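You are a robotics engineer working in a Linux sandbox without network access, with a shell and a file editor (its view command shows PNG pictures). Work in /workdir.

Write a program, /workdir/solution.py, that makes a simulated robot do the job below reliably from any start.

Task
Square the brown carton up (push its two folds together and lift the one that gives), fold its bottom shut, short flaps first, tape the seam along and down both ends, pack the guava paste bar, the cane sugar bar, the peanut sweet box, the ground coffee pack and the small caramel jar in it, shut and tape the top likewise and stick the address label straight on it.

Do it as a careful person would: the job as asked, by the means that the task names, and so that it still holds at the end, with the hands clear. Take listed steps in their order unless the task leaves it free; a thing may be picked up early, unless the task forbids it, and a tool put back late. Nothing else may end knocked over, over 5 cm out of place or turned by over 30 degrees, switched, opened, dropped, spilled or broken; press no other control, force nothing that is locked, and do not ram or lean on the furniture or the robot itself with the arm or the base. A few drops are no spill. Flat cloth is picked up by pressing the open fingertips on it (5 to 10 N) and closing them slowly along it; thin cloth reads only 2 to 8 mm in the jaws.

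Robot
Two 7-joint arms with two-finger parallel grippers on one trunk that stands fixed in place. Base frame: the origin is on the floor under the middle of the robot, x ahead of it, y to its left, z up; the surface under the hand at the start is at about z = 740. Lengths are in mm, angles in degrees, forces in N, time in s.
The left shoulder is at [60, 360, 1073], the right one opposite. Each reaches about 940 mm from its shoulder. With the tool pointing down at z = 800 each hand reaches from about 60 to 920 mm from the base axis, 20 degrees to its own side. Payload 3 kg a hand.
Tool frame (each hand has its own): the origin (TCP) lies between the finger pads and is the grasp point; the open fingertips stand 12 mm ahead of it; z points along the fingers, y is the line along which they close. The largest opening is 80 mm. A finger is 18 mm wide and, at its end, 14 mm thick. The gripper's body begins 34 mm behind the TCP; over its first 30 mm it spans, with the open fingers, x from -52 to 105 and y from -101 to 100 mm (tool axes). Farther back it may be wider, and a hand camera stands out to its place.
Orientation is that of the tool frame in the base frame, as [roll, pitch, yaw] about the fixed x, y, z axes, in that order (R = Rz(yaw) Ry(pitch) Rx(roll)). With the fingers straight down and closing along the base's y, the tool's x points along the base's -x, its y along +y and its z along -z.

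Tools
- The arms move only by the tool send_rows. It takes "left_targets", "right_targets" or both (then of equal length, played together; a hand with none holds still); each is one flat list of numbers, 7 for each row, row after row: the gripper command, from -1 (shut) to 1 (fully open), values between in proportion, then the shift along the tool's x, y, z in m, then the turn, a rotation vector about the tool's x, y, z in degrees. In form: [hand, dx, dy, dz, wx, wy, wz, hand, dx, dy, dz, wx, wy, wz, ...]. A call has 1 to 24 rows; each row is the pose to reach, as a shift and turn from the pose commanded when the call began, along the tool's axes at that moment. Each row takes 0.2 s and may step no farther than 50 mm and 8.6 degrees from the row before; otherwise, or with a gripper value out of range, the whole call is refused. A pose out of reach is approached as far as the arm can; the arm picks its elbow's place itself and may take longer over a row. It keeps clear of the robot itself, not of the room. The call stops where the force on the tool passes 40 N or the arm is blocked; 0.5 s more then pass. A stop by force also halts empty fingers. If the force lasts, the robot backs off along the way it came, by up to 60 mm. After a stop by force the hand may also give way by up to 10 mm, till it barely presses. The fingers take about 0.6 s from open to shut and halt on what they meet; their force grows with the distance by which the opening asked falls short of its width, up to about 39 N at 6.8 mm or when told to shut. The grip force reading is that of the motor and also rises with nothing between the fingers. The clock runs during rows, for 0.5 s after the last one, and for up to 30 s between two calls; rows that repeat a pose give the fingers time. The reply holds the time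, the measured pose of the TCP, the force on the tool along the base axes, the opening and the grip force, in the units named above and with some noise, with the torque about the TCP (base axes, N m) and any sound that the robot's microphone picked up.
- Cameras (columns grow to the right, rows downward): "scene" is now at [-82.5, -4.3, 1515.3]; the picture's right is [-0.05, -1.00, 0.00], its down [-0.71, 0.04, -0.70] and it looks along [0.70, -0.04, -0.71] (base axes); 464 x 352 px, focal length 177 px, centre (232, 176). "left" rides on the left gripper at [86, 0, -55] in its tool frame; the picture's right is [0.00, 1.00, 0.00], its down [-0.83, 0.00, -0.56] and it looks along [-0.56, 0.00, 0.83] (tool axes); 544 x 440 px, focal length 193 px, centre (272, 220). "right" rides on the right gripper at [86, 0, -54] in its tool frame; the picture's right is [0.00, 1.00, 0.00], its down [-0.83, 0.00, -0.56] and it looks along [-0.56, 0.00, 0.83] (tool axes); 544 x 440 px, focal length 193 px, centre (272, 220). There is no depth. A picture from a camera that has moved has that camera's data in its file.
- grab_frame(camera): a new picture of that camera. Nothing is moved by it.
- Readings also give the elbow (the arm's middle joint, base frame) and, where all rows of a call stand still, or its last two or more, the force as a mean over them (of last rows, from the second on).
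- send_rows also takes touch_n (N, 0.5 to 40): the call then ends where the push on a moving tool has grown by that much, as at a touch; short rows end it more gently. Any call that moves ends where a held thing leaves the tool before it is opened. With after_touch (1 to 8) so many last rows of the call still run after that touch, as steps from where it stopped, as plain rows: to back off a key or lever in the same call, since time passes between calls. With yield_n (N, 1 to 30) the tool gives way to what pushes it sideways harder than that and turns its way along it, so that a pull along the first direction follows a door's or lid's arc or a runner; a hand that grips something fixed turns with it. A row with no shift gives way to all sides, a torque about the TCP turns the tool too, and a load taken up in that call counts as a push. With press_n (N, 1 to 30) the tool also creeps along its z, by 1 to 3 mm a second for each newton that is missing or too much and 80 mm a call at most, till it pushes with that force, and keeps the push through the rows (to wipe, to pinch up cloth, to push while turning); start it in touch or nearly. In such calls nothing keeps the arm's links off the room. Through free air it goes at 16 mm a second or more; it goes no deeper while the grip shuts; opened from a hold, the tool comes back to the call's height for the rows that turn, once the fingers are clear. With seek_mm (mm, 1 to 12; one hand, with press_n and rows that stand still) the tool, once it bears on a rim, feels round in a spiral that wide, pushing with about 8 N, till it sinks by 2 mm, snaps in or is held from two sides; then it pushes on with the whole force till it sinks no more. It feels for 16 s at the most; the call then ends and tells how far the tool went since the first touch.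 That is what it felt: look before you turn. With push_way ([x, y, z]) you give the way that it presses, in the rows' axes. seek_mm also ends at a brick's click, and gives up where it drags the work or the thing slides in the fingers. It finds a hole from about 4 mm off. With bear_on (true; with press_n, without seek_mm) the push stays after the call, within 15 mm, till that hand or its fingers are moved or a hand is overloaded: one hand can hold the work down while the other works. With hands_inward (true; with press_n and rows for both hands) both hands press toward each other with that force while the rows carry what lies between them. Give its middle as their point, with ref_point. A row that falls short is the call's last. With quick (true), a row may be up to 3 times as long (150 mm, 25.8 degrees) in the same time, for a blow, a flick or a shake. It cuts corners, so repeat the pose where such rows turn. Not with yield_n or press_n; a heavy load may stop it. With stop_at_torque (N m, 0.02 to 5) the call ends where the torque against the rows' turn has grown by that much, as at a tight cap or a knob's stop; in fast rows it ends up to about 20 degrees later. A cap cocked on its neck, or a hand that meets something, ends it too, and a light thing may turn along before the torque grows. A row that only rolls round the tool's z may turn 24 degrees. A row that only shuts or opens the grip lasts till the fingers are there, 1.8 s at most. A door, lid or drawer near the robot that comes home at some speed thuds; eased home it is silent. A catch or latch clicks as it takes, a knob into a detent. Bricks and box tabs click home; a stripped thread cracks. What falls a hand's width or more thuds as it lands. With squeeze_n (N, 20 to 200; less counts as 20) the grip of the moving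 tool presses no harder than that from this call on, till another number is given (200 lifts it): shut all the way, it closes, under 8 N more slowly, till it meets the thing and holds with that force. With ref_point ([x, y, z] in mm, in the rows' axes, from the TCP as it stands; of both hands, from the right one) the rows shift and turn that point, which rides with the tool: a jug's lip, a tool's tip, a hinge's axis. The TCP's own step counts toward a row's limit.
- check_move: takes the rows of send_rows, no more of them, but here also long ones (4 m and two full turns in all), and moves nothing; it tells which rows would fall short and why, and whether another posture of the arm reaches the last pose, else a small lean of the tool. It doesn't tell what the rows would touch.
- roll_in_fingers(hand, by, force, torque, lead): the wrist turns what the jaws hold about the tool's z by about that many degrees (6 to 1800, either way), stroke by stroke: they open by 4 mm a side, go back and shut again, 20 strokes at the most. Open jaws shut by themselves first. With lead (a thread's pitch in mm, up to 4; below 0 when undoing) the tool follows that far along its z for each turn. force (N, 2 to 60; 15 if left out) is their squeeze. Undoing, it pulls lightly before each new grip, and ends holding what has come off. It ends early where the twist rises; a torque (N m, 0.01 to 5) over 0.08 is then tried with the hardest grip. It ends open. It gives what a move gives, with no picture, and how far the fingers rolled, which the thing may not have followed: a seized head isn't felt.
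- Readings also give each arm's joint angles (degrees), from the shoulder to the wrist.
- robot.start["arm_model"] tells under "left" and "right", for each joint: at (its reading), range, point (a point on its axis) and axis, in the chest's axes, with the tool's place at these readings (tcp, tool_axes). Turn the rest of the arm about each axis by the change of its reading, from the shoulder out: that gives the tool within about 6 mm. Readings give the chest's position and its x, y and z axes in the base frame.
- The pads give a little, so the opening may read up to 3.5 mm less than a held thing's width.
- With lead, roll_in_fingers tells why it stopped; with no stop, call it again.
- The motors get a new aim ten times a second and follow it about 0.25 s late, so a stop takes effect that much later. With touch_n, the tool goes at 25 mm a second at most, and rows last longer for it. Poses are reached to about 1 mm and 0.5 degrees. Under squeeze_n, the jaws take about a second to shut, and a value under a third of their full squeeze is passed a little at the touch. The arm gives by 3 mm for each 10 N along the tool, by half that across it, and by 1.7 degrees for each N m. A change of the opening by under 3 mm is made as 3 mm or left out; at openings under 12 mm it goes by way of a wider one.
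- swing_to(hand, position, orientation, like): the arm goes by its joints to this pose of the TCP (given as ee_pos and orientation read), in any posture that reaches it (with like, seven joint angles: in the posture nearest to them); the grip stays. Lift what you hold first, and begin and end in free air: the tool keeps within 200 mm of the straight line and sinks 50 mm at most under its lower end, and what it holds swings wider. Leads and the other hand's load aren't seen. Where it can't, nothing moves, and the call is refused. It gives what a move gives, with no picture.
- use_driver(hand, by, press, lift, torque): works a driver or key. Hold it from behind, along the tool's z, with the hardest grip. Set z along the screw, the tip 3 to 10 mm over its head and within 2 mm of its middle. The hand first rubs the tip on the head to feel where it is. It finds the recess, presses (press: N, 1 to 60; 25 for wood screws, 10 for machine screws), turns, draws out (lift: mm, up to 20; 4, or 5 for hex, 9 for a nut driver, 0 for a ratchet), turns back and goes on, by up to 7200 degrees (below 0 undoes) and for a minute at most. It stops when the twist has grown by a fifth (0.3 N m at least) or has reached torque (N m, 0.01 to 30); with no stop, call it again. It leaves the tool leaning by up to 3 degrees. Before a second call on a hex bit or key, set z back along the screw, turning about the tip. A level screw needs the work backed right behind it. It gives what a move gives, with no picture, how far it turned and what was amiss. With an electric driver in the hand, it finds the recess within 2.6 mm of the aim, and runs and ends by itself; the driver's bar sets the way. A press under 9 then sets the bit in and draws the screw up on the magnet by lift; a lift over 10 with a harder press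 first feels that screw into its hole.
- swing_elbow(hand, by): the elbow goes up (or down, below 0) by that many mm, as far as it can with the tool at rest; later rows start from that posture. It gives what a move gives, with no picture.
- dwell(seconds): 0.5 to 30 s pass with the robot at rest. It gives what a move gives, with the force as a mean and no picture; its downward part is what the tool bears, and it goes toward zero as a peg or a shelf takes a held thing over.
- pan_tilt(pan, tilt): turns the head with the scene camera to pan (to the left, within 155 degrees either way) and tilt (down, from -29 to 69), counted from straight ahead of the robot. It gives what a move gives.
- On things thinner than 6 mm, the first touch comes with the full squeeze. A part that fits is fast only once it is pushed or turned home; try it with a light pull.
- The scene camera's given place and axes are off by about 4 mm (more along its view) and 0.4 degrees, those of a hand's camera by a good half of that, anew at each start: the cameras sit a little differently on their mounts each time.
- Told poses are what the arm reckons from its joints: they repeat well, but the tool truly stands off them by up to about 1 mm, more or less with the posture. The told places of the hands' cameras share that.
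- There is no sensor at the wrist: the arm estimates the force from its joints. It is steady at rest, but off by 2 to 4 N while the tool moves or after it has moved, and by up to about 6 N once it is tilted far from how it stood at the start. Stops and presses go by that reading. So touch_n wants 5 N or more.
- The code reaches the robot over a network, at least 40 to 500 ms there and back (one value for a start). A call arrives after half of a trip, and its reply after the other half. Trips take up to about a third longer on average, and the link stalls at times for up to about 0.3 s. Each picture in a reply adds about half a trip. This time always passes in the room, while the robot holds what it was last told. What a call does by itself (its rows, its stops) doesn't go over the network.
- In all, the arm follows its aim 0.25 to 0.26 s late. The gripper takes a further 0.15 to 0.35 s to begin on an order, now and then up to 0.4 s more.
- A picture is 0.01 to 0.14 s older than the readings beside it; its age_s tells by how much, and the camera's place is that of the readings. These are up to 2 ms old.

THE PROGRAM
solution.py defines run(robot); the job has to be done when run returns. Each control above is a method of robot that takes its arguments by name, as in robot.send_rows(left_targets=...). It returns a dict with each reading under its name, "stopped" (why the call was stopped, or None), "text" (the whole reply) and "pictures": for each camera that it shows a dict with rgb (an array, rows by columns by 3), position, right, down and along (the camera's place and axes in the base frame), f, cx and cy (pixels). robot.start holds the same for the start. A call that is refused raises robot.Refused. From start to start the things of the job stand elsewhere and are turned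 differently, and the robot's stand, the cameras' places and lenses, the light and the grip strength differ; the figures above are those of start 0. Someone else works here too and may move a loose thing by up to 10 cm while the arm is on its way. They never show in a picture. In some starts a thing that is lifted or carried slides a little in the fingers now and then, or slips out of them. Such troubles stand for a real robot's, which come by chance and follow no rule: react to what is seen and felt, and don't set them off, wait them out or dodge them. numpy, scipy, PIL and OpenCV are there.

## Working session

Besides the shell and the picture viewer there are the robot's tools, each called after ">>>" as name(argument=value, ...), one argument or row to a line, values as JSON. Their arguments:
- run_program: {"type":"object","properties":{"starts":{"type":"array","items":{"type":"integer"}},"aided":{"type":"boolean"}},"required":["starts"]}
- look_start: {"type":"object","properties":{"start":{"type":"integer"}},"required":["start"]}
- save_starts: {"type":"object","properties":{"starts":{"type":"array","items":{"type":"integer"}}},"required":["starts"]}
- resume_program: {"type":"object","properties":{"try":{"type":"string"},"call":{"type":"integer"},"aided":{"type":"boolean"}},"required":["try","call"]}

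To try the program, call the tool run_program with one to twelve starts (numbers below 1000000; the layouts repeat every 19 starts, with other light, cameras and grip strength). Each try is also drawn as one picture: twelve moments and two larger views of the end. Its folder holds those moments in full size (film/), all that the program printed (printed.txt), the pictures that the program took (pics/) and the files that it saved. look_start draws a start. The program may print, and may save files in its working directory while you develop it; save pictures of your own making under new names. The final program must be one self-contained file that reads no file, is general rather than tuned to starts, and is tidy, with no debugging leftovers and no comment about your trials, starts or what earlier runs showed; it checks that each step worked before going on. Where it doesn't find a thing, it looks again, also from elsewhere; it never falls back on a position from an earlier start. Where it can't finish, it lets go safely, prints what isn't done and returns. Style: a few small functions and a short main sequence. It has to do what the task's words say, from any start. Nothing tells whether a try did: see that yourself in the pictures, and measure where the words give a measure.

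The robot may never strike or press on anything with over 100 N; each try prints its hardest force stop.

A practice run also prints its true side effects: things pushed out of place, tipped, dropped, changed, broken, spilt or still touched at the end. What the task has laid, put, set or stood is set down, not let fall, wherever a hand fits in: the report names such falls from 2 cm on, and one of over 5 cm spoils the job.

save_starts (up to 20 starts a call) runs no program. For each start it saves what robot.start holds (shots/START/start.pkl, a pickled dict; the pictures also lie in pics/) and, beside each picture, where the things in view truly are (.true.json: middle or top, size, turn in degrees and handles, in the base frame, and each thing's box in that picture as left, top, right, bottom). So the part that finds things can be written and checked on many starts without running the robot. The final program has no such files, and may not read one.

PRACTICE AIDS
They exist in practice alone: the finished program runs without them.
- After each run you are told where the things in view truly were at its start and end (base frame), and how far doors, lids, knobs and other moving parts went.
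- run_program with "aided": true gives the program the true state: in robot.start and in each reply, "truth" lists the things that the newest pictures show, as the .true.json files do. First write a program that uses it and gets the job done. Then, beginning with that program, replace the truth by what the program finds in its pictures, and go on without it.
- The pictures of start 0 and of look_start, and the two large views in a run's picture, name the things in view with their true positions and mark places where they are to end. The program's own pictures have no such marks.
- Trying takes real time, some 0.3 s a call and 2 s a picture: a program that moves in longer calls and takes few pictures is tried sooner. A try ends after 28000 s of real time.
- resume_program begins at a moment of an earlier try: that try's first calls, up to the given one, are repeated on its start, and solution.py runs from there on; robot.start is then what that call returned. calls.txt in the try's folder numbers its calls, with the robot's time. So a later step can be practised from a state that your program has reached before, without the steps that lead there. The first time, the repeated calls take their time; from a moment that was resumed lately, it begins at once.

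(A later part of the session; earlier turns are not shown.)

```bash
cd /workdir/dev; ls p; wc -l p/*.py; cat p/a_core.py
```

```text
a_core.py
b_shapes.py
c_see.py
d_bench.py
e_square.py
f_flaps.py
g_tape.py
h_flip.py
i_pack.py
j_label.py
k_main.py
  297 p/a_core.py
  151 p/b_shapes.py
  153 p/c_see.py
  148 p/d_bench.py
  152 p/e_square.py
  105 p/f_flaps.py
  302 p/g_tape.py
   79 p/h_flip.py
  107 p/i_pack.py
   84 p/j_label.py
   66 p/k_main.py
 1644 total
"""Make up a carton, pack it, tape it shut and label it with a two-armed robot.

Lengths are in mm, angles in degrees and forces in N, in the robot's base frame.
A way point is (position, rotation, jaw opening); a None or missing entry stays as it is.
"""
from collections import namedtuple
from contextlib import suppress
from dataclasses import dataclass, replace
from functools import partial
from itertools import product

import cv2
import numpy as np
from scipy.ndimage import binary_erosion, binary_fill_holes
from scipy.spatial.transform import Rotation

X, Y, Z = np.eye(3)
TABLE = 740.0
SIDES = {"left": 1, "right": -1}
SHOULDERS = {hand: np.array([60.0, 360 * side, 1073]) for hand, side in SIDES.items()}
RESTS = {hand: np.array([620.0, 330 * side, 1100]) for hand, side in SIDES.items()}


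class Failed(Exception):
    """A step did not work."""


def require(condition, complaint):
    if not condition:
        raise Failed(complaint)


# ---------------------------------------------------------------- geometry

def vec(*values):
    return np.array(values, float)


def unit(v):
    return v / np.linalg.norm(v)


def cs(angle):
    return np.cos(np.radians(angle)), np.sin(np.radians(angle))


def heading(yaw):
    return vec(*cs(yaw), 0)


def bearing(v):
    return np.degrees(np.arctan2(v[1], v[0]))


def turn(axis, angle):
    return cv2.Rodrigues(axis * np.radians(angle))[0]


def frame(z, x):
    """Axes with that z, and x as near to the given one as it can be."""
    z = unit(z)
    x = unit(x - z * (x @ z))
    return np.column_stack([x, np.cross(z, x), z])


def down(camera, pitch=0.0, roll=0.0):
    """Fingers down, the camera toward a level direction and raised by pitch."""
    c, s = cs(pitch)
    return turn(camera, roll) @ frame(s * camera - c * Z, camera)


def raised(point, height):
    return (point[0] + height * Z, *point[1:])


def steps(start, end, step):
    return np.linspace(start, end, int(np.ceil(abs(end - start) / step)) + 1)


def roomiest(options, clearance, enough):
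    """The first option that leaves room enough, else the one that leaves most."""
    tried = []
    for option in options:
        tried.append((clearance(option), option))
        if tried[-1][0] >= enough:
            break
    return max(tried, key=lambda result: result[0])[1]


# ---------------------------------------------------------------- the arms

def nearer(hand, point):
    return point - 40 * unit((point - SHOULDERS[hand]) * (1, 1, 0))


class Linkage:
    """An arm's joints, after the robot's own model of them."""

    def __init__(self, start, hand):
        model, chest = start["arm_model"][hand], vec(*start["chest position"])
        self.hand, self.zero, self.axes = hand, vec(*model["at"]), np.array(model["axis"], float)
        self.points, self.tcp, self.tool = model["point"] + chest, model["tcp"] + chest, np.transpose(model["tool_axes"])
        self.low, self.high = np.transpose(model["range"])
        self.low[3] = 37  # the elbow is as good as stretched there
        self.low[4], self.high[4] = -105, 105  # farther on, the wrist has flipped over

    def forward(self, angles):
        """The tool's pose, and how each joint moves it."""
        R, shift, points, axes = np.eye(3), np.zeros(3), [], []
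        for point, axis, angle in zip(self.points, self.axes, angles - self.zero):
            points.append(R @ point + shift)
            axes.append(R @ axis)
            R = turn(axes[-1], angle) @ R
            shift = points[-1] - R @ point
        p = R @ self.tcp + shift
        return p, R @ self.tool, np.vstack([np.cross(axes, p - points).T / 300, np.transpose(axes)])

    def reach(self, angles, p, R):
        """Joint angles near the given ones that give a pose, and how far they keep from their ends and a straight wrist."""
        for _ in range(20):
            there, axes, jacobian = self.forward(angles)
            error = np.r_[(p - there) / 300, cv2.Rodrigues(R @ axes.T)[0].ravel()]
            if np.linalg.norm(error) < 0.004:
                return angles, min(*(angles - self.low), *(self.high - angles), 8 + abs(angles[5]))
            push = np.linalg.solve(jacobian @ jacobian.T + 0.001 * np.eye(6), error)
            angles = angles + np.degrees(jacobian.T @ push) * min(1, 0.4 / np.linalg.norm(error))
        return angles, -90

    def usual(self, p, R, swivel=0):
        """Roughly the joint angles for a pose with the elbow up, or swivelled aside."""
        azimuth = -SIDES[self.hand] * bearing(p - 200 * R[:, 2] - SHOULDERS[self.hand])
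        last = azimuth + SIDES[self.hand] * bearing(-R[:, 0])
        return vec(azimuth - 0.7 * swivel, 25, swivel, 105, 0, 60, (last + 225) % 360 - 225)

    def posture(self, ways):
        """The joint angles in which to begin these way points, and how far they then keep from their ends."""
        def trial(swivel):
            results = [(self.usual(*ways[0][:2], swivel), 90)]
            for way in ways:
                results.append(self.reach(results[-1][0], *way[:2]))
            return results[1][0], min(margin for _, margin in results)

        return roomiest(map(trial, (0, 35, -35)), lambda result: result[1], 20)


class Arms:
    """Leads the hands through way points and keeps the newest readings."""

    def __init__(self, robot):
        self.robot, self.last, self.sounds, self.fallen = robot, robot.start, [], False
        self.linkage = {hand: Linkage(robot.start, hand) for hand in SIDES}
        self.aim = {hand: (*self.pose(hand), 0 if self.last[hand + "_finger_force"] > 8
                           else self.width(hand)) for hand in SIDES}

    def pose(self, hand):
        angles = self.last[hand + "_orientation"]
        return (vec(*self.last[hand + "_ee_pos"]),
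                Rotation.from_euler("xyz", angles, degrees=True).as_matrix())

    def force(self, hand):
        return vec(*self.last[hand + "_force"])

    def width(self, hand):
        return min(80.0, self.last[hand + "_width"])

    def call(self, tool, hands, **arguments):
        """Use a tool that moves. True if it ended at a touch that was asked for."""
        self.last = getattr(self.robot, tool)(**arguments)
        text, stopped = self.last["text"], self.last["stopped"] or ""
        for line in text.splitlines():
            if line.startswith("heard:"):
                self.sounds += line[6:].replace(",", " ").split()
        for hand in hands:
            self.aim[hand] = (*self.pose(hand), self.aim[hand][2])
        if "left the tool" in stopped:
            self.fallen = True
            raise Failed("it slipped out of the fingers")
        if "as much as was asked" in stopped:
            return True
        require(not stopped, stopped)
        return False

    def play(self, paths, **options):
        """Send way points, one for each row, as one call."""
        before = dict(self.aim)
        for hand, path in paths.items():
            origin, axes, _ = before[hand]
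            options[hand + "_targets"] = [round(float(value), 6) for p, R, opening in path for value in (
                opening / 40 - 1, *axes.T @ (p - origin) / 1000,
                *Rotation.from_matrix(axes.T @ R).as_rotvec(degrees=True))]
            self.aim[hand] = path[-1]
        if self.call("send_rows", paths, **options):
            return True
        for hand, path in paths.items():
            p, R, opening = path[-1]
            (there, axes), force = self.pose(hand), self.force(hand)
            if "out of reach" in self.last["text"]:
                require(np.linalg.norm(there - p) < 8 and np.trace(axes.T @ R) > 2.995, "a pose was out of reach")
            elif "press_n" in options:
                way = before[hand][1] @ options.get("push_way", Z)
                self.aim[hand] = (there + way * max(0, -force @ way) / 2.7, R, opening)
            elif np.linalg.norm(there - p) < 15 and (
                    np.linalg.norm(p - before[hand][0]) < 60 or np.linalg.norm(force) > 5):
                self.aim[hand] = path[-1]
        return False

    def move(self, left=None, right=None, step=35.0, swivel=7.5, **options):
        """Go through way points in straight lines, step and swivel being the most for a row."""
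        goals = {hand: way if isinstance(way, list) else [way]
                 for hand, way in (("left", left), ("right", right)) if way is not None}
        paths = {hand: [self.aim[hand]] for hand in goals}
        for i in range(max(map(len, goals.values()))):
            legs = {}
            for hand, way in goals.items():
                start, given = paths[hand][-1], (*way[min(i, len(way) - 1)], None, None)
                p, R, opening = (old if new is None else new for old, new in zip(start, given))
                legs[hand] = (start, p - start[0], Rotation.from_matrix(start[1].T @ R).as_rotvec(), opening)
            rows = int(np.ceil(max(max(1, np.linalg.norm(shift) / step, np.degrees(np.linalg.norm(spin)) / swivel)
                                   for _, shift, spin, _ in legs.values()) - 1e-6))
            for (hand, (start, shift, spin, opening)), k in product(legs.items(), np.arange(1, rows + 1) / rows):
                paths[hand].append((start[0] + k * shift, start[1] @ Rotation.from_rotvec(k * spin).as_matrix(), opening))
        return any(self.play({hand: path[i:i + 24] for hand, path in paths.items()}, **options)
                   for i in range(1, len(paths[hand]), 24))

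    def shift(self, hand, by, **options):
        return self.move(**{hand: (self.aim[hand][0] + by,)}, **options)

    def grip(self, hand, opening):
        self.move(**{hand: [(None, None, opening)] * 5})

    def press(self, hand, force, way, rows=8, **options):
        """Creep along a direction until the hand pushes with that force."""
        self.move(**{hand: [self.aim[hand]] * rows}, **self.pushing(hand, force, way), **options)

    def rub(self, hand, by, force, way, **options):
        """Shift the hand while it pushes along another direction."""
        self.shift(hand, by, **self.pushing(hand, force, way), **options)

    def pushing(self, hand, force, way):
        return dict(press_n=force, push_way=(self.aim[hand][1].T @ way).tolist())

    def withdraw(self, hand):
        """Go up and over to the hand's own side, as far as the arm gets without turning the hand."""
        p = self.aim[hand][0]
        height = np.clip(p[2] + 100, 1080, max(1200, p[2]))
        for place in (nearer(hand, p) if p[2] > 900 else p, RESTS[hand]):
            with suppress(Failed):
                self.move(**{hand: (vec(*place[:2], height),)}, step=20)

    def swing(self, hand, position, rotation, like=None):
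        """Go by the joints to a pose in free air or to just short of it, if need be by way of the hand's resting place."""
        def go(p, R, posture):
            with suppress(self.robot.Refused):
                self.call("swing_to", [hand], hand=hand, position=p.tolist(), like=[*map(float, posture)],
                          orientation=Rotation.from_matrix(R).as_euler("xyz", degrees=True).tolist())
                return True

        def arrive():
            return go(position, rotation, like) or go(nearer(hand, position), rotation, like)

        linkage = self.linkage[hand]
        like = linkage.usual(position, rotation) if like is None else like
        if not arrive():
            self.withdraw(hand)
            now, rest = vec(*self.last[hand + "_joint angles"]), linkage.posture([(RESTS[hand], down(-X))])[0]
            for angles in np.linspace(now, rest, 2 + int(abs(now - rest).max() / 70))[1:]:
                (x, y, z), R, _ = linkage.forward(angles)
                go(vec(x, y, max(z, 1050)), R, angles)
            require(arrive(), "the arm finds no way there")

    def carry(self, hand, position, rotation):
        """Go to a pose in a straight line if the joints allow it, else up and round by the joints."""
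        p, R, _ = self.aim[hand]
        angles, spin = vec(*self.last[hand + "_joint angles"]), cv2.Rodrigues(R.T @ rotation)[0]
        for k in np.linspace(0, 1, 9)[1:]:
            angles, margin = self.linkage[hand].reach(angles, p + k * (position - p), R @ cv2.Rodrigues(k * spin)[0])
            if margin < 8:
                self.move(**{hand: lifted(self.aim[hand])})
                self.swing(hand, position + 120 * Z, rotation)
                break
        self.move(**{hand: (position, rotation)})

    def lower(self, hand, position):
        """Go down to a place, or until the load stands on something."""
        for _ in range(4):
            height = self.aim[hand][0][2]
            if not self.move(**{hand: (position,)}, step=5, touch_n=10) or self.aim[hand][0][2] > height - 3:
                return

    def elbow(self, hand, height):
        self.call("swing_elbow", [], hand=hand, by=float(height - self.last[hand + "_elbow"][2]))

    def park(self, *hands):
        for hand in hands or SIDES:
            self.swing(hand, RESTS[hand], down(-X))
```

```bash
cd /workdir/dev; cat p/g_tape.py
```

```text
# ---------------------------------------------------------------- the tape

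GRIP, NOSE = 50.0, 233.0
GUN_TO_TOOL = down(X, 26)


def span(point):
    """The level distance from the right shoulder."""
    return np.linalg.norm((point - SHOULDERS["right"])[:2])


def gun_grasp(gun):
    """So pitched that the handle's end rests against the hand and the gun cannot swivel."""
    return gun.at(GRIP, 0, 29), turn(Z, gun.yaw) @ GUN_TO_TOOL, 40


def gun_stand(bench, obstacles, form=GUN_ON_PLATE):
    """The gun by its place, moved and turned just as far as the hand and the arm need to take it."""
    gun = bench.gun_place or bench.things[GUN]
    options = [replace(gun, x=gun.x + dx, y=gun.y + dy, yaw=gun.yaw - turned, form=form)
               for dx, dy, turned in product((0, 40, -40), (0, *range(10, 60, 5), *range(-120, 121, 20)), (0, 12))]

    def clearance(option):
        return min(bench.grasp_room("right", gun_grasp(option), obstacles),
                   gap(np.vstack([skin(b, 30) for b in option.body()]), obstacles) + 12)

    return roomiest(sorted(options, key=gun.distance), clearance, 12)


def hold_gun(bench, grasp, leeway=4):
    bench.take("right", bench.approach("right", GUN, grasp), 22, leeway)
    bench.gun_place = bench.gun_place or bench.things[GUN]


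def shift_gun(bench, goal):
    """Take the gun's handle from above in any way that there is room for, and bring the gun to a goal."""
    def grasp(gun, roll, along, twist, pitch):
        height = gun.form.coloured[0].middle[2] + 16 - (pitch + abs(roll)) / 3
        return gun.at(along, 0, height), down(heading(gun.yaw + twist), pitch, roll), 40 + abs(roll) / 2

    def clearance(style):
        return min(bench.grasp_room("right", way, bench.around(GUN)) for way in (grasp(gun, *style), grasp(goal, 0, *style[1:])))

    gun = bench.things[GUN]
    grips = (GRIP, 20, -20) if gun.form is GUN_ON_PLATE else (38, 10)
    styles = list(product((0, 15, -15, 28, -28), grips, (0, 180), (0, 20, -15, 35)))
    style = roomiest(styles, clearance, 9)
    if arm_room("right", grasp(gun, *style), bench.carton.blocks()) < 2:
        aside = work_spot(bench)
        shift_carton(bench, aside["x"], aside["y"] + 110, aside["yaw"])
        bench.measure_carton()
        style = roomiest(styles, clearance, 9)
    hold_gun(bench, lambda gun: grasp(gun, *style), 4 + abs(style[0]) / 2)
    p, R, _ = grasp(goal, 0, *style[1:])
    if style[0] or goal.distance(bench.things[GUN]) > 70 or cs(goal.yaw - bench.things[GUN].yaw)[0] < 0.9:
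        bench.shift("right", 110 * Z, step=12)
        bench.carry("right", p + 110 * Z, R)
        bench.lower("right", p)
    else:
        bench.move(right=(p + Z, R), step=8, swivel=2)
    bench.grip("right", 40)
    bench.shift("right", 150 * Z)
    bench.things[GUN] = goal


def turn_gun_over(bench):
    """Lift the upset gun by its handle's end until it hangs, and lay it down on its other side."""
    def grasp(gun, twist, pitch):
        return gun.at(-40, 0, 24), down(heading(gun.yaw + twist), pitch), 40

    def clearance(style):
        return bench.grasp_room("right", grasp(bench.things[GUN], *style), bench.around(GUN))

    styles = list(product((0, 180), (0, 20, -10)))
    if max(map(clearance, styles)) < 2:
        shift_gun(bench, gun_stand(bench, bench.around(GUN), GUN_UPSET))
    twist, pitch = roomiest(styles, clearance, 6)
    hold_gun(bench, lambda gun: grasp(gun, twist, pitch))
    p, ahead, stand = bench.aim["right"][0], heading(bench.things[GUN].yaw), gun_stand(bench, bench.around(GUN))
    bench.move(right=[(p + 200 * (1 - c) * ahead + 300 * s * Z,) for c, s in map(cs, range(10, 81, 10))], step=20)
    camera = -heading(stand.yaw + twist)
    bench.carry("right", stand.at(110, 0, 340), down(camera))
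    bench.move(right=[(stand.at(280 - 320 * s, 0, 287 * c + 29 * s + 2), down(camera, -48 * c * cs(twist)[0]))
                      for c, s in map(cs, range(0, 91, 6))], step=15, swivel=4)
    bench.grip("right", 40)
    bench.shift("right", 150 * Z)


def draw_gun_near(bench, by):
    """Draw the gun toward the robot with the fingertips on its roll."""
    body, R = bench.things[GUN].body(), down(X, 8)
    points, p = np.vstack([skin(b, 30) for b in body]), body[1].middle + (-25, 0, 52)
    shift = roomiest([vec(-by, y, 0) for y in (0, 40, -40, 80, -80)],
                     lambda option: gap(points + option, bench.around(GUN)), 10)
    bench.swing("right", *lifted((p, R)))
    bench.move(right=[(p + 30 * Z, R, 0), (p,)], step=15)
    bench.press("right", 15, -Z)
    bench.rub("right", shift, 15, -Z, step=10)
    bench.shift("right", 150 * Z)


def tip_gun_back(bench):
    """Push the roll of the gun that stands on its edge until it tips onto its plate."""
    gun = bench.things[GUN]
    way = gun.at(130, -65, 100), down(heading(gun.yaw - 90)), 0
    high, hover, *_ = grasp_ways(way)
    bench.swing("right", *high, bench.linkage["right"].posture(grasp_ways(way))[0])
    bench.move(right=[(*hover, 0), way], step=20)
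    bench.move(right=(gun.at(130, 45, 100),), step=5)
    bench.shift("right", 150 * Z)


def find_gun(bench):
    bench.find(GUN)
    if bench.things[GUN].form is GUN_ON_EDGE:
        tip_gun_back(bench)
        bench.find(GUN)
    roll, handle = (span(bench.things[GUN].at(along, 0, 0)) for along in (130, 0))
    if handle > 800 and roll < min(handle + 60, 880):
        draw_gun_near(bench, handle - 750)
        bench.find(GUN)
    if bench.things[GUN].form is GUN_UPSET:
        turn_gun_over(bench)
        bench.find(GUN)
    require(bench.things[GUN].form is GUN_ON_PLATE, "the gun does not lie on its plate")
    return bench.things[GUN]


def lay_out_for_taping(bench):
    """See that gun and carton lie where both arms can work."""
    gun, stand = find_gun(bench), gun_stand(bench, bench.obstacles(GUN))
    if gun.distance(stand) > 80 or bench.grasp_room("right", gun_grasp(gun), bench.around(GUN)) < 7:
        shift_gun(bench, gun_stand(bench, bench.around(GUN)))
    carton, spot = bench.carton, work_spot(bench)
    if (np.hypot(carton.x - spot["x"], (carton.y - spot["y"]) / 2) > 18 or abs(carton.yaw - spot["yaw"]) > 5
            or span(carton.at(END + 196, 0, 0)) > 853):
        play = np.clip(spot["yaw"] - carton.yaw, -3, 3)  # by which it lags in the hands
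        shift_carton(bench, spot["x"], spot["y"], spot["yaw"] + play)
        bench.measure_carton()


def take_gun(bench):
    hold_gun(bench, gun_grasp)
    bench.shift("right", 30 * Z, step=8)
    bench.shift("right", 90 * Z)


def put_gun_down(bench, gun):
    p, R, _ = gun_grasp(gun)
    bench.move(right=[(vec(*p[:2], bench.carton.at(0, 0, 70)[2]), R), (p + 40 * Z,)])
    bench.lower("right", p - Z)
    require(bench.pose("right")[0][2] < p[2] + 12, "the gun does not get down to the table")
    bench.grip("right", 40)
    bench.shift("right", 230 * Z)
    bench.things[GUN] = gun


def hold_down(bench, u, w, R, height):
    """Keep the long flaps, and the carton with them, down with the left fingertips."""
    carton = bench.carton
    bench.move(left=[(carton.at(u, 150, height + 45), R, 80), (carton.at(u, w, height + 45),), (carton.at(u, w, height),)])
    bench.move(left=(carton.at(u, w, 20),), step=8)
    bench.press("left", 28, -Z, rows=10, bear_on=True)


def release(bench):
    bench.shift("left", 36 * Z, step=6)
    bench.move(left=(bench.carton.at(-70, 170, 120),))


class Roller:
    """Leads the gun's roller to places (u, z, slant). At slant 0 the gun points down, at 90 back along the seam."""

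    def __init__(self, bench):
        self.bench, self.carton, self.offset = bench, bench.carton, vec(NOSE - GRIP, -31, 0)

    def way(self, u, z, slant):
        c, s = cs(slant)
        gun = frame(-self.carton.w, -s * self.carton.u - c * Z)
        return self.carton.at(u, 0, z) - gun @ self.offset, gun @ GUN_TO_TOOL, 0

    def place(self):
        p, R = self.bench.pose("right")
        return p + R @ GUN_TO_TOOL.T @ self.offset - self.carton.at(0, 0, 0)

    def go(self, *places, step=6, **options):
        return self.bench.move(right=[self.way(*place) for place in places], step=step, **options)

    def feel_wall(self, *place):
        require(self.go(place, step=4, touch_n=5), "the roller finds no wall")
        return self.place() @ self.carton.u

    def feel_top(self):
        """Set the roller down on the top, which tells how much farther than thought it stands from the hand."""
        self.bench.press("right", 10, -Z, rows=7)
        farther = self.place()[2] - 15.5
        self.offset[0] += farther
        return farther

    def along_top(self, u):
        self.bench.rub("right", (self.way(u, 0, -4)[0] - self.bench.aim["right"][0]) * (1, 1, 0), 10, -Z, step=7)
        require(self.bench.width("right") < 25, "the roller has caught")


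def bring_gun_round(bench, p, R):
    """Turn the gun while it lies level and low, and only then roll it up: it would tumble far if it fell on its nose."""
    carton = bench.carton
    beside = vec(*carton.at(275, -160, 0)[:2], TABLE + 150)
    bench.move(right=[(beside,), *((beside, turn(Z, yaw) @ GUN_TO_TOOL) for yaw in (-80, carton.yaw - 115)),
                      (vec(*p[:2], TABLE + 210), R)])
    bench.elbow("right", bench.last["right_elbow"][2] - 45)


def tape_far_end(bench, roller):
    """Roll up the far wall and hop onto the top. Gives where the roller meets that wall."""
    carton = bench.carton
    low = max(-46, TABLE + 64 - RIMS[carton.stance])
    bring_gun_round(bench, *roller.way(163, low, 60)[:2])
    hold_down(bench, -70, 0, down(-carton.u, -10), 75)
    roller.go((163, low, 60), step=20)
    bench.sounds.clear()
    for depth in (5.5, 8):
        wall = roller.feel_wall(114, low, 60)
        roller.go(*[(wall - depth, low, 60)] * 2, (wall - depth, -18, 65), (wall - depth, 1, 68))
        if "rip" in bench.sounds:
            break
        roller.go((wall + 12, 1, 68), (wall + 12, low, 60))
    require("rip" in bench.sounds, "the tape has not taken hold")
    roller.go((wall + 2, 2, 68), (wall + 1, 15, 50), (wall - 7, 26, 25), step=12)
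    bench.elbow("right", 1110)
    roller.go((wall - 15, 26, 10), step=12)
    bench.elbow("right", 1110)
    roller.go((54 + 0.4 * wall, 26, -4), (54 + 0.4 * wall, 22, -4), step=12)
    return wall - cs(60)[1] * roller.feel_top()


def tape_seam(bench, roller, wall):
    """Roll along the seam. Half way, the left hand gives way and holds the carton at its side instead."""
    carton = bench.carton
    roller.along_top(25)
    release(bench)
    hold_down(bench, -30, 68, down(carton.w, -47), 35)
    roller.along_top(wall + 19)


def tape_near_end(bench, roller, wall):
    """Hop round the edge, roll down the near wall and tip the blade into the tape."""
    carton = bench.carton
    roller.go((wall + 15, 19, -4), (wall - 1, 17, -35), (wall - 9, 6, -58), (wall - 9, -3, -80), step=12)
    roller.go(*[(wall + 9, -3, -80)] * 3, (wall + 9, -41, -80), step=4)
    bench.sounds.clear()
    roller.go((wall + 5, -41, -55), (wall + 4, -41, -43))
    for depth in range(7, 24, 4):
        if "snap" not in bench.sounds:
            roller.go((wall + depth, -41, -43))
    roller.go((wall - 15, -41, -55))
    bench.move(right=[roller.way(wall - 20, 50, -70), (carton.at(-130, -130, 100), turn(Z, carton.yaw) @ GUN_TO_TOOL)])
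    release(bench)


def taped(views, carton, u, z):
    """The share of these places along the seam that some view shows in a deeper colour than the card beside them."""
    points = np.array([[carton.at(*place) for place in np.broadcast(u, w, z)] for w in (-10, 10, -48, 48)])
    depths = [view.sample(view.tints[..., 0] + view.tints[..., 1], points) for view in views]
    return np.any([depth[:2].min(0) > depth[2:].max(0) + 0.1 for depth in depths], axis=0).mean()


def check_tape(bench):
    """Look from all four sides, since the tape's gloss hides it from some."""
    carton = bench.measure_carton(near=90, far=90, left=90, right=90)
    views = [bench.view(hand) for hand in SIDES]
    for hand, side in SIDES.items():
        bench.swing(hand, carton.at(-side * 130, 0, 100), down(-side * carton.u, -5))
        views.append(bench.view(hand))
        require(taped(views[-1:], carton, -side * (END + 2), steps(-14, -34, 2)) > 0.8, "an end is not taped")
    require(taped(views, carton, steps(-108, 108, 6), 3) > 0.94, "the seam is not taped")


def tape_shut(bench):
    lay_out_for_taping(bench)
    bench.swing("left", bench.carton.at(-70, 150, 170), down(-bench.carton.u, -10))
    take_gun(bench)
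    roller = Roller(bench)
    wall = tape_far_end(bench, roller) - 2 * END - 27
    tape_seam(bench, roller, wall)
    tape_near_end(bench, roller, wall)
    stand = gun_stand(bench, bench.around(GUN))
    try:
        put_gun_down(bench, stand)
    except Failed:
        let_go(bench)
        attempt(bench, "put the gun down", partial(return_gun, goal=stand))
    check_tape(bench)


def return_gun(bench, goal=None):
    """Bring the gun back to its place if it has strayed or fallen."""
    gun, goal = find_gun(bench), goal or bench.gun_place
    if bench.fallen or max(np.linalg.norm(goal.at(along, 0, 0) - gun.at(along, 0, 0)) for along in (0, 130)) > 30:
        shift_gun(bench, goal)
```

```bash
cd /workdir/dev; cat p/d_bench.py p/j_label.py p/k_main.py p/i_pack.py
```

```text
# ---------------------------------------------------------------- finding things

# Where to look from (y toward the hand's own side), and how far to tilt the hand.
LOOKOUTS = ((620, 330, 1100, 0), (700, 480, 1060, 0), (800, 260, 1100, 12), (560, 100, 1200, 0))


def fit_thing(view, name, guess):
    return fit([view], name, guess, x=8, y=8, yaw=0 if name == JAR else 6)


def spot(view, name, hidden):
    """The thing as it lies in a view, in the form that accounts for most of its colour, or None."""
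    def best(form):
        found, tried = [(1.15, None)], []
        while len(found) < 4 and found[-1][0] < 1.45:
            guess, score = search(view, name, form, yaws, hidden + tried, view.picture["position"][0] + 440)
            thing, share = fit_thing(view, name, guess)
            likely = score > 0.35 and share > 0.65 and view.shows(name, thing.blocks())
            found.append((likely * (score + share), thing))
            tried += guess.blocks()
        return max(found, key=lambda result: result[0])[1]

    yaws = {JAR: [0], LABEL: range(-60, 61, 10), GUN: range(-180, 180, 10)}.get(name, range(-90, 90, 10))
    return max(filter(None, map(best, FORMS[name])), key=partial(view.covered, name), default=None)


def lifted(way, height=960):
    """A way point above a grasp, high enough to clear the flaps and near enough to be reached."""
    (x, y, z), R, *_ = way
    return vec(min(x, 800), y, max(z, height)), R


def grasp_ways(way):
    """From high above to the grasp, and up again."""
    p, R, _ = way
    return [(p - 130 * R[:, 2] + 90 * Z, R), (p - 130 * R[:, 2], R), (p, R), (p + 40 * Z, R), lifted(way)]


def arm_room(hand, way, obstacles):
    """How far the hand, on its way in to a grasp, and the bulge on the forearm's left side keep from obstacles."""
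    p, R, opening = way
    ahead = unit((p - SHOULDERS[hand]) * (1, 1, 0))
    bulge = p - 207 * R[:, 2] - 88 * ahead + 80 * np.cross(Z, ahead)
    return min(room([(p - back * R[:, 2], R, opening) for back in (0, 60, 130)], obstacles),
               gap(bulge[None], obstacles) - 55)


class Bench(Arms):
    """The arms, with what their cameras have found on the table."""

    def __init__(self, robot):
        super().__init__(robot)
        self.things, self.carton, self.gun_place, self.taken = {}, None, None, None

    def view(self, hand):
        return View(self.robot.grab_frame(camera=hand)["pictures"][hand])

    def lookouts(self, *hands):
        """Views of the table from one place after another."""
        for x, y, z, tilt in LOOKOUTS:
            for hand in hands:
                place = vec(x, SIDES[hand] * max(y, 200 * (len(hands) - 1)), z)
                if np.linalg.norm(self.aim[hand][0] - place) > 5:
                    self.swing(hand, place, down(-X, -tilt))
            yield [self.view(hand) for hand in hands]

    def obstacles(self, *but):
        return [b for name, thing in self.things.items() if name not in but for b in thing.body()]

    def find(self, *names):
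        """Look for things that lie on one side of the table."""
        missing = list(names)
        for (view,) in self.lookouts("left" if names[0] in GOODS else "right"):
            for name in list(missing):
                thing = spot(view, name, self.carton.blocks() + self.obstacles(*missing))
                if thing:
                    self.things[name] = thing
                    missing.remove(name)
            if not missing:
                return
        raise Failed("not to be seen: " + ", ".join(missing))

    def around(self, name):
        return self.obstacles(name) + self.carton.blocks()

    def grasp_room(self, hand, way, obstacles, ease=2.0):
        """The room that the arm has at a grasp, or its joints (at ease mm a degree) where that is less."""
        free = arm_room(hand, way, [*obstacles, TABLE_TOP])
        if free < -10:
            return free - 50
        margin = self.linkage[hand].posture(grasp_ways(way))[1] - 5
        return min(free, 2 * margin, ease * margin)

    def approach(self, hand, name, grasp, like=None):
        """Hover before a thing, seeing that it still lies there. Gives the way point that grasps it."""
        for _ in range(4):
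            before = self.things[name]
            way = grasp(before)
            high, hover, *_ = grasp_ways(way)
            self.swing(hand, *high, like or self.linkage[hand].posture(grasp_ways(way))[0])
            self.move(**{hand: (*hover, way[2])})
            self.things[name], share = fit_thing(self.view(hand), name, before)
            if share < 0.72:
                self.shift(hand, 90 * Z)
                self.find(name)
            elif before.distance(self.things[name]) < 12:
                return grasp(self.things[name])
        raise Failed(f"the {name} does not stay in its place")

    def take(self, hand, way, width, leeway=4):
        """Move in, shut the fingers and see that something of that width is between them."""
        p, R, opening = way
        self.move(**{hand: (p - 40 * R[:, 2], R, opening)})
        require(not self.move(**{hand: way}, step=5, touch_n=14), "something is in the way of the fingers")
        self.grip(hand, 0)
        if abs(self.width(hand) + 1 - width) > leeway:
            self.grip(hand, opening)
            raise Failed("the fingers have missed")
        self.taken, self.fallen = way, False

    def find_flat_carton(self):
        for views in self.lookouts(*SIDES):
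            guess = max((search(view, "card", Form(bar(272, 412, 12)), range(-30, 31, 10)) for view in views),
                        key=lambda result: result[1])[0]
            self.carton, share = fit(views, "card", Carton(guess.x, guess.y, guess.yaw, "lying", 2), x=16, y=16, yaw=6)
            if share > 0.9:
                return self.carton
        raise Failed("the carton is not to be seen")

    def measure_carton(self, turns=(), **expected):
        """Look at the carton from both sides, allowing that it has turned or that a flap has stayed behind."""
        before, pose = self.carton, dict(x=12, y=12, yaw=6, corner=8)
        bends = {} if before.stance == "lying" else dict(near=16, far=16, left=16, right=16)
        for height in (1190, 1250):
            for hand, side in SIDES.items():
                self.swing(hand, vec(600, before.y + 220 * side, height), down(side * Y, -22))
            views = [self.view(hand) for hand in SIDES]
            guess = fit(views, "card", replace(before, **expected), **pose)[0] if expected else before
            turned = [replace(guess, yaw=guess.yaw + angle) for angle in turns]
            stayed = [replace(guess, **{flap: getattr(before, flap)}) for flap in expected
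                      if expected[flap] * getattr(before, flap) < -100]
            seen, share = fit(views, "card", guess, *turned, *stayed, **pose, **bends)
            if share > 0.88:
                self.carton = seen
                return seen
        raise Failed("the carton does not look as it should")


# ---------------------------------------------------------------- the label

BESIDE_SEAM = -42.0


def along_label(way, slope, aside):
    """Pointing along a level direction and down by slope, one finger above the other, the wrist swung aside."""
    c, s = cs(slope)
    return frame(c * way - s * Z, np.cross(Z, way)) @ turn(Y, aside)


def take_label(bench):
    """Pinch the end that overhangs the feeder and peel the label off. Gives how far the wrist is aside."""
    bench.park("left")
    bench.find(LABEL)
    label = bench.things[LABEL]
    aside = np.interp(label.yaw - bearing(label.at(0, 0, 0) - SHOULDERS["right"]), (-10, 46), (48, 16))
    p, R, opening = bench.approach("right", LABEL, lambda label: (
        label.at(-49, 0, 86), along_label(heading(label.yaw), 40, aside), 30), [-25, 20, 0, 115, 80, 55, -14])
    back = -37 * heading(bench.things[LABEL].yaw)
    bench.move(right=[(p + back + 60 * Z, R), (p + back,)])
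    bench.move(right=(p,), step=8)
    bench.move(right=[(p + 9 * Z, R, 0)] * 6)
    bench.shift("right", 18 * Z, step=6)
    bench.move(right=[(p + 0.2 * back + 77 * Z,), (p + back + 140 * Z,)], step=9)
    bench.shift("right", 100 * Z)
    return aside


def lay_label(bench, aside):
    """Touch down the label's free end and lay it about that end.

    The hand then comes upright and holds it down with its free finger while the finger that it sticks to opens.
    """
    carton = bench.carton

    def held(u, z, slope=55, opening=0):
        R = along_label(carton.u, slope, aside)
        return carton.at(u, BESIDE_SEAM, z) + opening / 2 * R[:, 1], R, opening

    bench.swing("right", vec(640, -300, 1080), down(-Y))
    bench.swing("right", *held(4, 200)[:2], [-5, 17, 38, 120, -100, 22, -120])
    bench.move(right=held(4, 109), step=10)
    bench.move(right=[held(7, 99), held(-21, 79), held(-36, 55), held(-39, 43)], step=5)
    bench.move(right=[held(*place) for place in np.linspace((-39, 43, 55, 14), (-33, 24, 94, 56), 13)])
    bench.press("right", 8, -Z, rows=7)
    p, R, _ = bench.aim["right"]
    bench.move(right=[(p - back * carton.u, R, 56 + 2 * back) for back in (2, 4, 6, 8, 10, 12, 12, 12)])
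    bench.move(right=held(-80, 140, 85, 80), step=10)


def label_on_top(bench):
    """The label as the right hand sees it lying on the carton, or None."""
    x, y, z = bench.carton.at(0, BESIDE_SEAM, 2)
    guess = Thing(x, y, bench.carton.yaw, Form([PAPER._replace(middle=(z - TABLE) * Z)]))
    label, share = fit_thing(bench.view("right"), LABEL, guess)
    return label if share > 0.85 else None


def place_label(bench):
    aside = take_label(bench)
    for _ in range(3):
        lay_label(bench, aside)
        if label_on_top(bench):
            return
        bench.grip("right", 0)  # its glue keeps it on the lower finger
    raise Failed("the label is not on the carton")


def press_label_on(bench):
    """Dab it all over, since rubbing would drag the carton along."""
    carton = bench.carton
    R = down(-carton.u)
    bench.swing("right", carton.at(48, BESIDE_SEAM, 140), R)
    for opening, first in ((10, 47), (44, -47)):
        for u in np.linspace(first, -first, 6):
            bench.move(right=[(carton.at(u, BESIDE_SEAM, 24), R, opening)] * 2)
            bench.press("right", 8, -Z, rows=7)
            bench.shift("right", 12 * Z)
    bench.shift("right", 120 * Z)
    label = label_on_top(bench)
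    require(label and abs(label.yaw - carton.yaw) < 6, "the label does not lie straight on the carton")


# ---------------------------------------------------------------- the job

def survey(bench):
    bench.park()
    bench.find_flat_carton()
    bench.find(GUN, LABEL)
    bench.find(*GOODS)


def let_go(bench):
    """Put what a hand still holds back where it was taken, and bring both hands up and away."""
    for hand in ("right", "left"):
        p, R = bench.pose(hand)
        bench.aim[hand] = (p, R, bench.aim[hand][2])
        holds = bench.aim[hand][2] == 0 and bench.width(hand) > 15
        if not holds:
            bench.grip(hand, max(bench.aim[hand][2], 30))
        with suppress(Failed):
            bench.shift(hand, 40 * Z, step=6)
        bench.withdraw(hand)
        if holds:
            p, R, opening = bench.taken
            bench.carry(hand, *lifted(bench.taken, 1080))
            bench.move(**{hand: (p + 30 * Z,)})
            bench.lower(hand, p)
            bench.grip(hand, opening)
            bench.shift(hand, 230 * Z)
        bench.park(hand)


def attempt(bench, title, step):
    """Do a step, and after trouble look at the carton afresh and do it again. True once it is done."""
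    for tries in range(8):
        try:
            if tries:
                let_go(bench)
                if bench.carton and bench.carton.stance != "lying":
                    bench.measure_carton(turns=(-25, 25, -50, 50))
            step(bench)
            return True
        except (Failed, bench.robot.Refused) as trouble:
            print(f"Trouble at '{title}': {trouble}")
    return False


STEPS = [("find the things", survey), ("make room", make_room),
         ("square the carton up", square_up), ("stand it bottom up", stand_up),
         ("spread the long bottom flaps", spread_long_flaps), ("fold the short bottom flaps", shut_short_flaps),
         ("fold the long bottom flaps", shut_long_flaps), ("tape the bottom", tape_shut),
         ("turn the carton over", turn_over), ("set it straight", move_to_work_spot),
         ("spread the long top flaps", spread_long_flaps), ("spread the short top flaps", spread_short_flaps),
         *((f"pack the {name}", partial(pack, name=name)) for name in SLOTS),
         ("fold the short top flaps", shut_short_flaps), ("fold the long top flaps", shut_long_flaps),
         ("tape the top", tape_shut), ("lay the label on it", place_label), ("press the label on", press_label_on),
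         ("put the gun back", return_gun), ("clear the hands", Bench.park)]


def run(robot):
    bench = Bench(robot)
    for number, (title, step) in enumerate(STEPS):
        if not attempt(bench, title, step):
            print("Not done: " + "; ".join(title for title, _ in STEPS[number:-1]))
            attempt(bench, "let go", let_go)
            return


# ---------------------------------------------------------------- packing

# The flattest bars lie at the ends, where the short flaps dip in as they are folded.
Slot = namedtuple("Slot", "u w z pitches roll facing")
SLOTS = {GUAVA: Slot(64, -14, -52, (10,), -28, 1), CANE: Slot(-64, -14, -54, (10,), 28, 1),
         PEANUT: Slot(0, 27, -66, (31,), 0, 1), COFFEE: Slot(0, 27, -28, (26, 18, 38), 0, 1),
         JAR: Slot(0, -51, -41, (31,), 0, -1)}
Style = namedtuple("Style", "twist pitch roll by_its_end", defaults=(0, False))
ANY_STYLE = [Style(twist + half, pitch, roll, by_its_end)
             for roll, by_its_end in ((0, False), (0, True), (10, False), (-10, False), (20, False), (-20, False))
             for twist in (0, 15, -15, 30, -30, 38, -38) for pitch in (26, 10, 38, 46) for half in (0, 180)]


def goods_grasp(name, thing, style):
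    (length, width, height), (twist, pitch, roll, by_its_end) = GOODS[name], style
    along = by_its_end * np.sign(cs(twist)[0]) * (18 - length / 2)
    opening = min(80, width + (28 if twist % 180 and name != JAR else 20))
    return thing.at(along, 0, height - (pitch > 12) * 4), down(heading(thing.yaw + twist), pitch, roll), opening


def best_grasp(bench, name, thing, styles):
    """The style in which to take a thing, and the room that this leaves."""
    def clearance(style):
        return bench.grasp_room("left", goods_grasp(name, thing, style), bench.around(name), ease=0.3)

    style = roomiest(styles, clearance, 4)
    return style, clearance(style)


def packing_styles(name):
    return [Style(twist, pitch) for pitch in SLOTS[name].pitches
            for twist in range(0, 360, 20 if name == JAR else 180)]


def lift_goods(bench, name, style):
    way = bench.approach("left", name, lambda thing: goods_grasp(name, thing, style))
    bench.take("left", way, GOODS[name][1], 4 + abs(style.roll) / 2)
    bench.shift("left", 40 * Z, step=12)


def set_down(bench, name, p):
    bench.move(left=(p + 60 * Z,))
    bench.lower("left", p)
    require(bench.pose("left")[0][2] < p[2] + 10, "something is under it")
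    bench.grip("left", GOODS[name][1] + 10)
    bench.shift("left", 200 * Z)


def work_clearance(bench):
    """A function that tells how far blocks keep from where the carton is going to be worked on."""
    area = skin(block((610, work_spot(bench)["y"] + 140, TABLE), (280, 200, 10)), 20)
    if bench.carton.stance != "lying":
        return partial(gap, area)
    flat = flat_spot(bench.obstacles(*GOODS))
    return lambda blocks: min(gap(area, blocks), flat_clearance(flat, blocks) - 9)


def bring_into_the_open(bench, name, neighbours_too=True):
    """Take a thing in whatever way it can be taken, and put it where the hand has room."""
    thing, from_work = bench.things[name], work_clearance(bench)
    style, _ = best_grasp(bench, name, thing, ANY_STYLE)
    others = [other for other in GOODS if other != name and other in bench.things]
    if others and neighbours_too and room([goods_grasp(name, thing, style)], bench.obstacles(name)) < 0:
        bring_into_the_open(bench, min(others, key=lambda other: thing.distance(bench.things[other])), False)
        style, _ = best_grasp(bench, name, thing, ANY_STYLE)
    level = style._replace(twist=0, roll=0)

    def clearance(spot):
        body, = replace(spot, form=Form(bar(*GOODS[name]))).blocks()
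        free = min(gap(skin(body), bench.obstacles(name)) - 15, from_work([body]) - 10)
        if free < 0:
            return free - 50
        return min(free, *(bench.grasp_room("left", goods_grasp(name, spot, way), bench.around(name), ease=1)
                           for way in (level, packing_styles(name)[0])))

    edge = left_edge(*next(bench.lookouts("left")))
    spots = [replace(thing, x=x, y=y, yaw=yaw)
             for x, y, yaw in product(range(600, 790, 30), np.arange(250, edge - 85, 30), (0, 90))]
    spot = roomiest(sorted(spots, key=thing.distance), clearance, 12)
    lift_goods(bench, name, style)
    p, R, _ = goods_grasp(name, spot, level)
    bench.shift("left", 50 * Z)
    bench.carry("left", p + 90 * Z, R)
    set_down(bench, name, p)
    bench.find(name)


def make_room(bench):
    from_work = work_clearance(bench)
    for name in sorted(GOODS, key=lambda name: -bench.things[name].y):
        if from_work(bench.things[name].body()) < 0:
            bring_into_the_open(bench, name)


def pack(bench, name):
    carton, slot = bench.measure_carton(), SLOTS[name]
    bench.find(name)
    if best_grasp(bench, name, bench.things[name], packing_styles(name))[1] < 1:
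        bring_into_the_open(bench, name)
    style, _ = best_grasp(bench, name, bench.things[name], packing_styles(name))
    lift_goods(bench, name, style)
    p, R = carton.at(slot.u, slot.w, slot.z), down(slot.facing * carton.w, style.pitch, slot.facing * slot.roll)
    bench.move(left=lifted(bench.aim["left"]))
    bench.swing("left", vec(640, carton.y + 280, 1000), down(Y, style.pitch))
    bench.move(left=(vec(*p[:2], 990), R))
    set_down(bench, name, p)
    del bench.things[name]
```

```bash
cd /workdir/dev; cat t66.py; cat hx.py; cat x1.py; cat cl.sh; ls runs 2>/dev/null | tail -3; ls /workdir/runs | tail -20
```

```text
exec(open('t65.py').read().split('for k in (2,3,0)')[0])
def elbow(L,angles):
    R, shift = np.eye(3), np.zeros(3)
    for i,(point, axis, angle) in enumerate(zip(L.points, L.axes, angles - L.zero)):
        pt=R@point+shift
        if i==3: return pt
        R=turn(R@axis,angle)@R; shift=pt-R@point
def swivel(L,q,p,R,dz):
    z0=elbow(L,q)[2]
    for _ in range(200):
        J=L.forward(q)[2]; n=np.linalg.svd(J)[2][-1]; g=elbow(L,q+0.1*n)[2]-elbow(L,q-0.1*n)[2]
        q2,_=L.reach(q+np.sign(g*dz)*n,p,R); z=elbow(L,q2)[2]
        if (z-elbow(L,q)[2])*dz<=0 or abs(z-z0)>abs(dz): break
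        q=q2
    return q
if __name__=='__main__':
  for k,y,yaw in ((2,-20,-45),(3,-18,-40),(0,-8,-38),(4,57,-37),(7,82,-40)):
    B=Bench(Rb()); L=LAY[str(k)]; B.things={n:Thing(*L[KEY[n]],FORMS[n][0]) for n in KEY}; g=gun_stand(B,B.obstacles(GUN))
    c=B.carton=Carton(626,y,yaw,'bottom up',near=88,far=88,left=45,right=50); W=path(B,g); Lk=B.linkage['right']; q=Lk.posture(grasp_ways(gun_grasp(g)))[0]
    for p,R in grasp_ways(gun_grasp(g))[1:4]+W[:-6]: q,m=Lk.reach(q,p,R)
    print(k,'flat',q.round(),elbow(Lk,q).round()); q=swivel(Lk,q,p,R,300); print('   top',q.round(),elbow(Lk,q).round())
    for p,R in W[-6:]: q,m=Lk.reach(q,p,R)
    print('   end',q.round(),elbow(Lk,q).round())
    for z in (1130,1070): q1=swivel(Lk,q,p,R,min(-1,z-elbow(Lk,q)[2])); print('   ',z,q1.round(),elbow(Lk,q1).round())
    q,_=Lk.reach(vec(5+yaw,62,55,70,35,45,-35),vec(*Roller(B).way(175,-46,60)[0][:2],1050),R); q,_=Lk.reach(q,p+50*Z,R); q,_=Lk.reach(q,p,R); print('   old',q.round(),elbow(Lk,q).round())
#!/usr/bin/env python3
"hx.py RUN_start state call body.py: run a body with the bench of that state"
import sys,glob,pickle,py_compile
src=''.join(open(f).read().rstrip('\n')+'\n\n\n' for f in sorted(glob.glob('/workdir/dev/p/*.py')))
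S=pickle.load(open('/workdir/shots/0/start.pkl','rb')); M={k:S[k] for k in ('arm_model','chest position')}
state=(0,{},dict(zip('x y yaw stance corner near far left right'.split(),eval(sys.argv[2]))),None) if ',' in sys.argv[2] else pickle.load(open(f"/workdir/runs/{sys.argv[1].replace('_','_start')}/state{sys.argv[2]}.pkl",'rb')); state=(int(sys.argv[3]),*state[1:]); print(state[2])
src+=f'\nTRACE=[]\nMODEL={M!r}\nFIRST,LAST,STATE=20,21,{state!r}\n'+open('/workdir/dev/dbg.py').read()+open(sys.argv[4]).read()
open('/workdir/solution.py','w').write(src); py_compile.compile('/workdir/solution.py',doraise=True)

def run(robot):
    bench=Bench(robot); r=Roller(bench); c=bench.carton
    loc=lambda p: np.round(turn(Z,-c.yaw)@(vec(*p)-c.at(0,0,0)),1).tolist()
    def show():
        for cam in ('scene','right'): _note(bench.robot.grab_frame(camera=cam))
        log('   u',round(r.place()@c.u,1),'F',np.round(turn(Z,-c.yaw)@bench.force('right'),1).tolist(),'T',bench.last['right_wrist_torque'],'L',np.round(turn(Z,-c.yaw)@bench.force('left'),1).tolist())
        log('   ',{k[-14:]:(loc(t.get('centre',t.get('top'))),t.get('yaw'),t.get('tilt')) for k,t in _truth.items() if k in ('red tape gun','brown carton back wall','brown carton left wall')})
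    show()
    log({k:v for k,v in _truth.items() if 'gun' in k})
    for u in (150,140,136,132,128,124,120,116):
        r.go(*[(u,-46,60)]*4,step=4); show()
#!/bin/bash
# cl.sh RUN_start from to : compact call list
sed -n "$2,$3p" /workdir/runs/${1/_/_start}/calls.txt | awk '{t=$4; sub("send_rows","r",t); sub("grab_frame","PIC",t); sub("swing_to","SW",t); sub("swing_elbow","EL",t); printf "%s:%s(%d) ", $1,t,$2}'; echo
152_start165
153_start137
154_start137
155_start137
156_start137
157_start137
158_start137
159_start168
159_start169
159_start170
159_start171
159_start172
159_start173
159_start174
159_start175
159_start176
159_start177
159_start178
159_start179
160_start169
```

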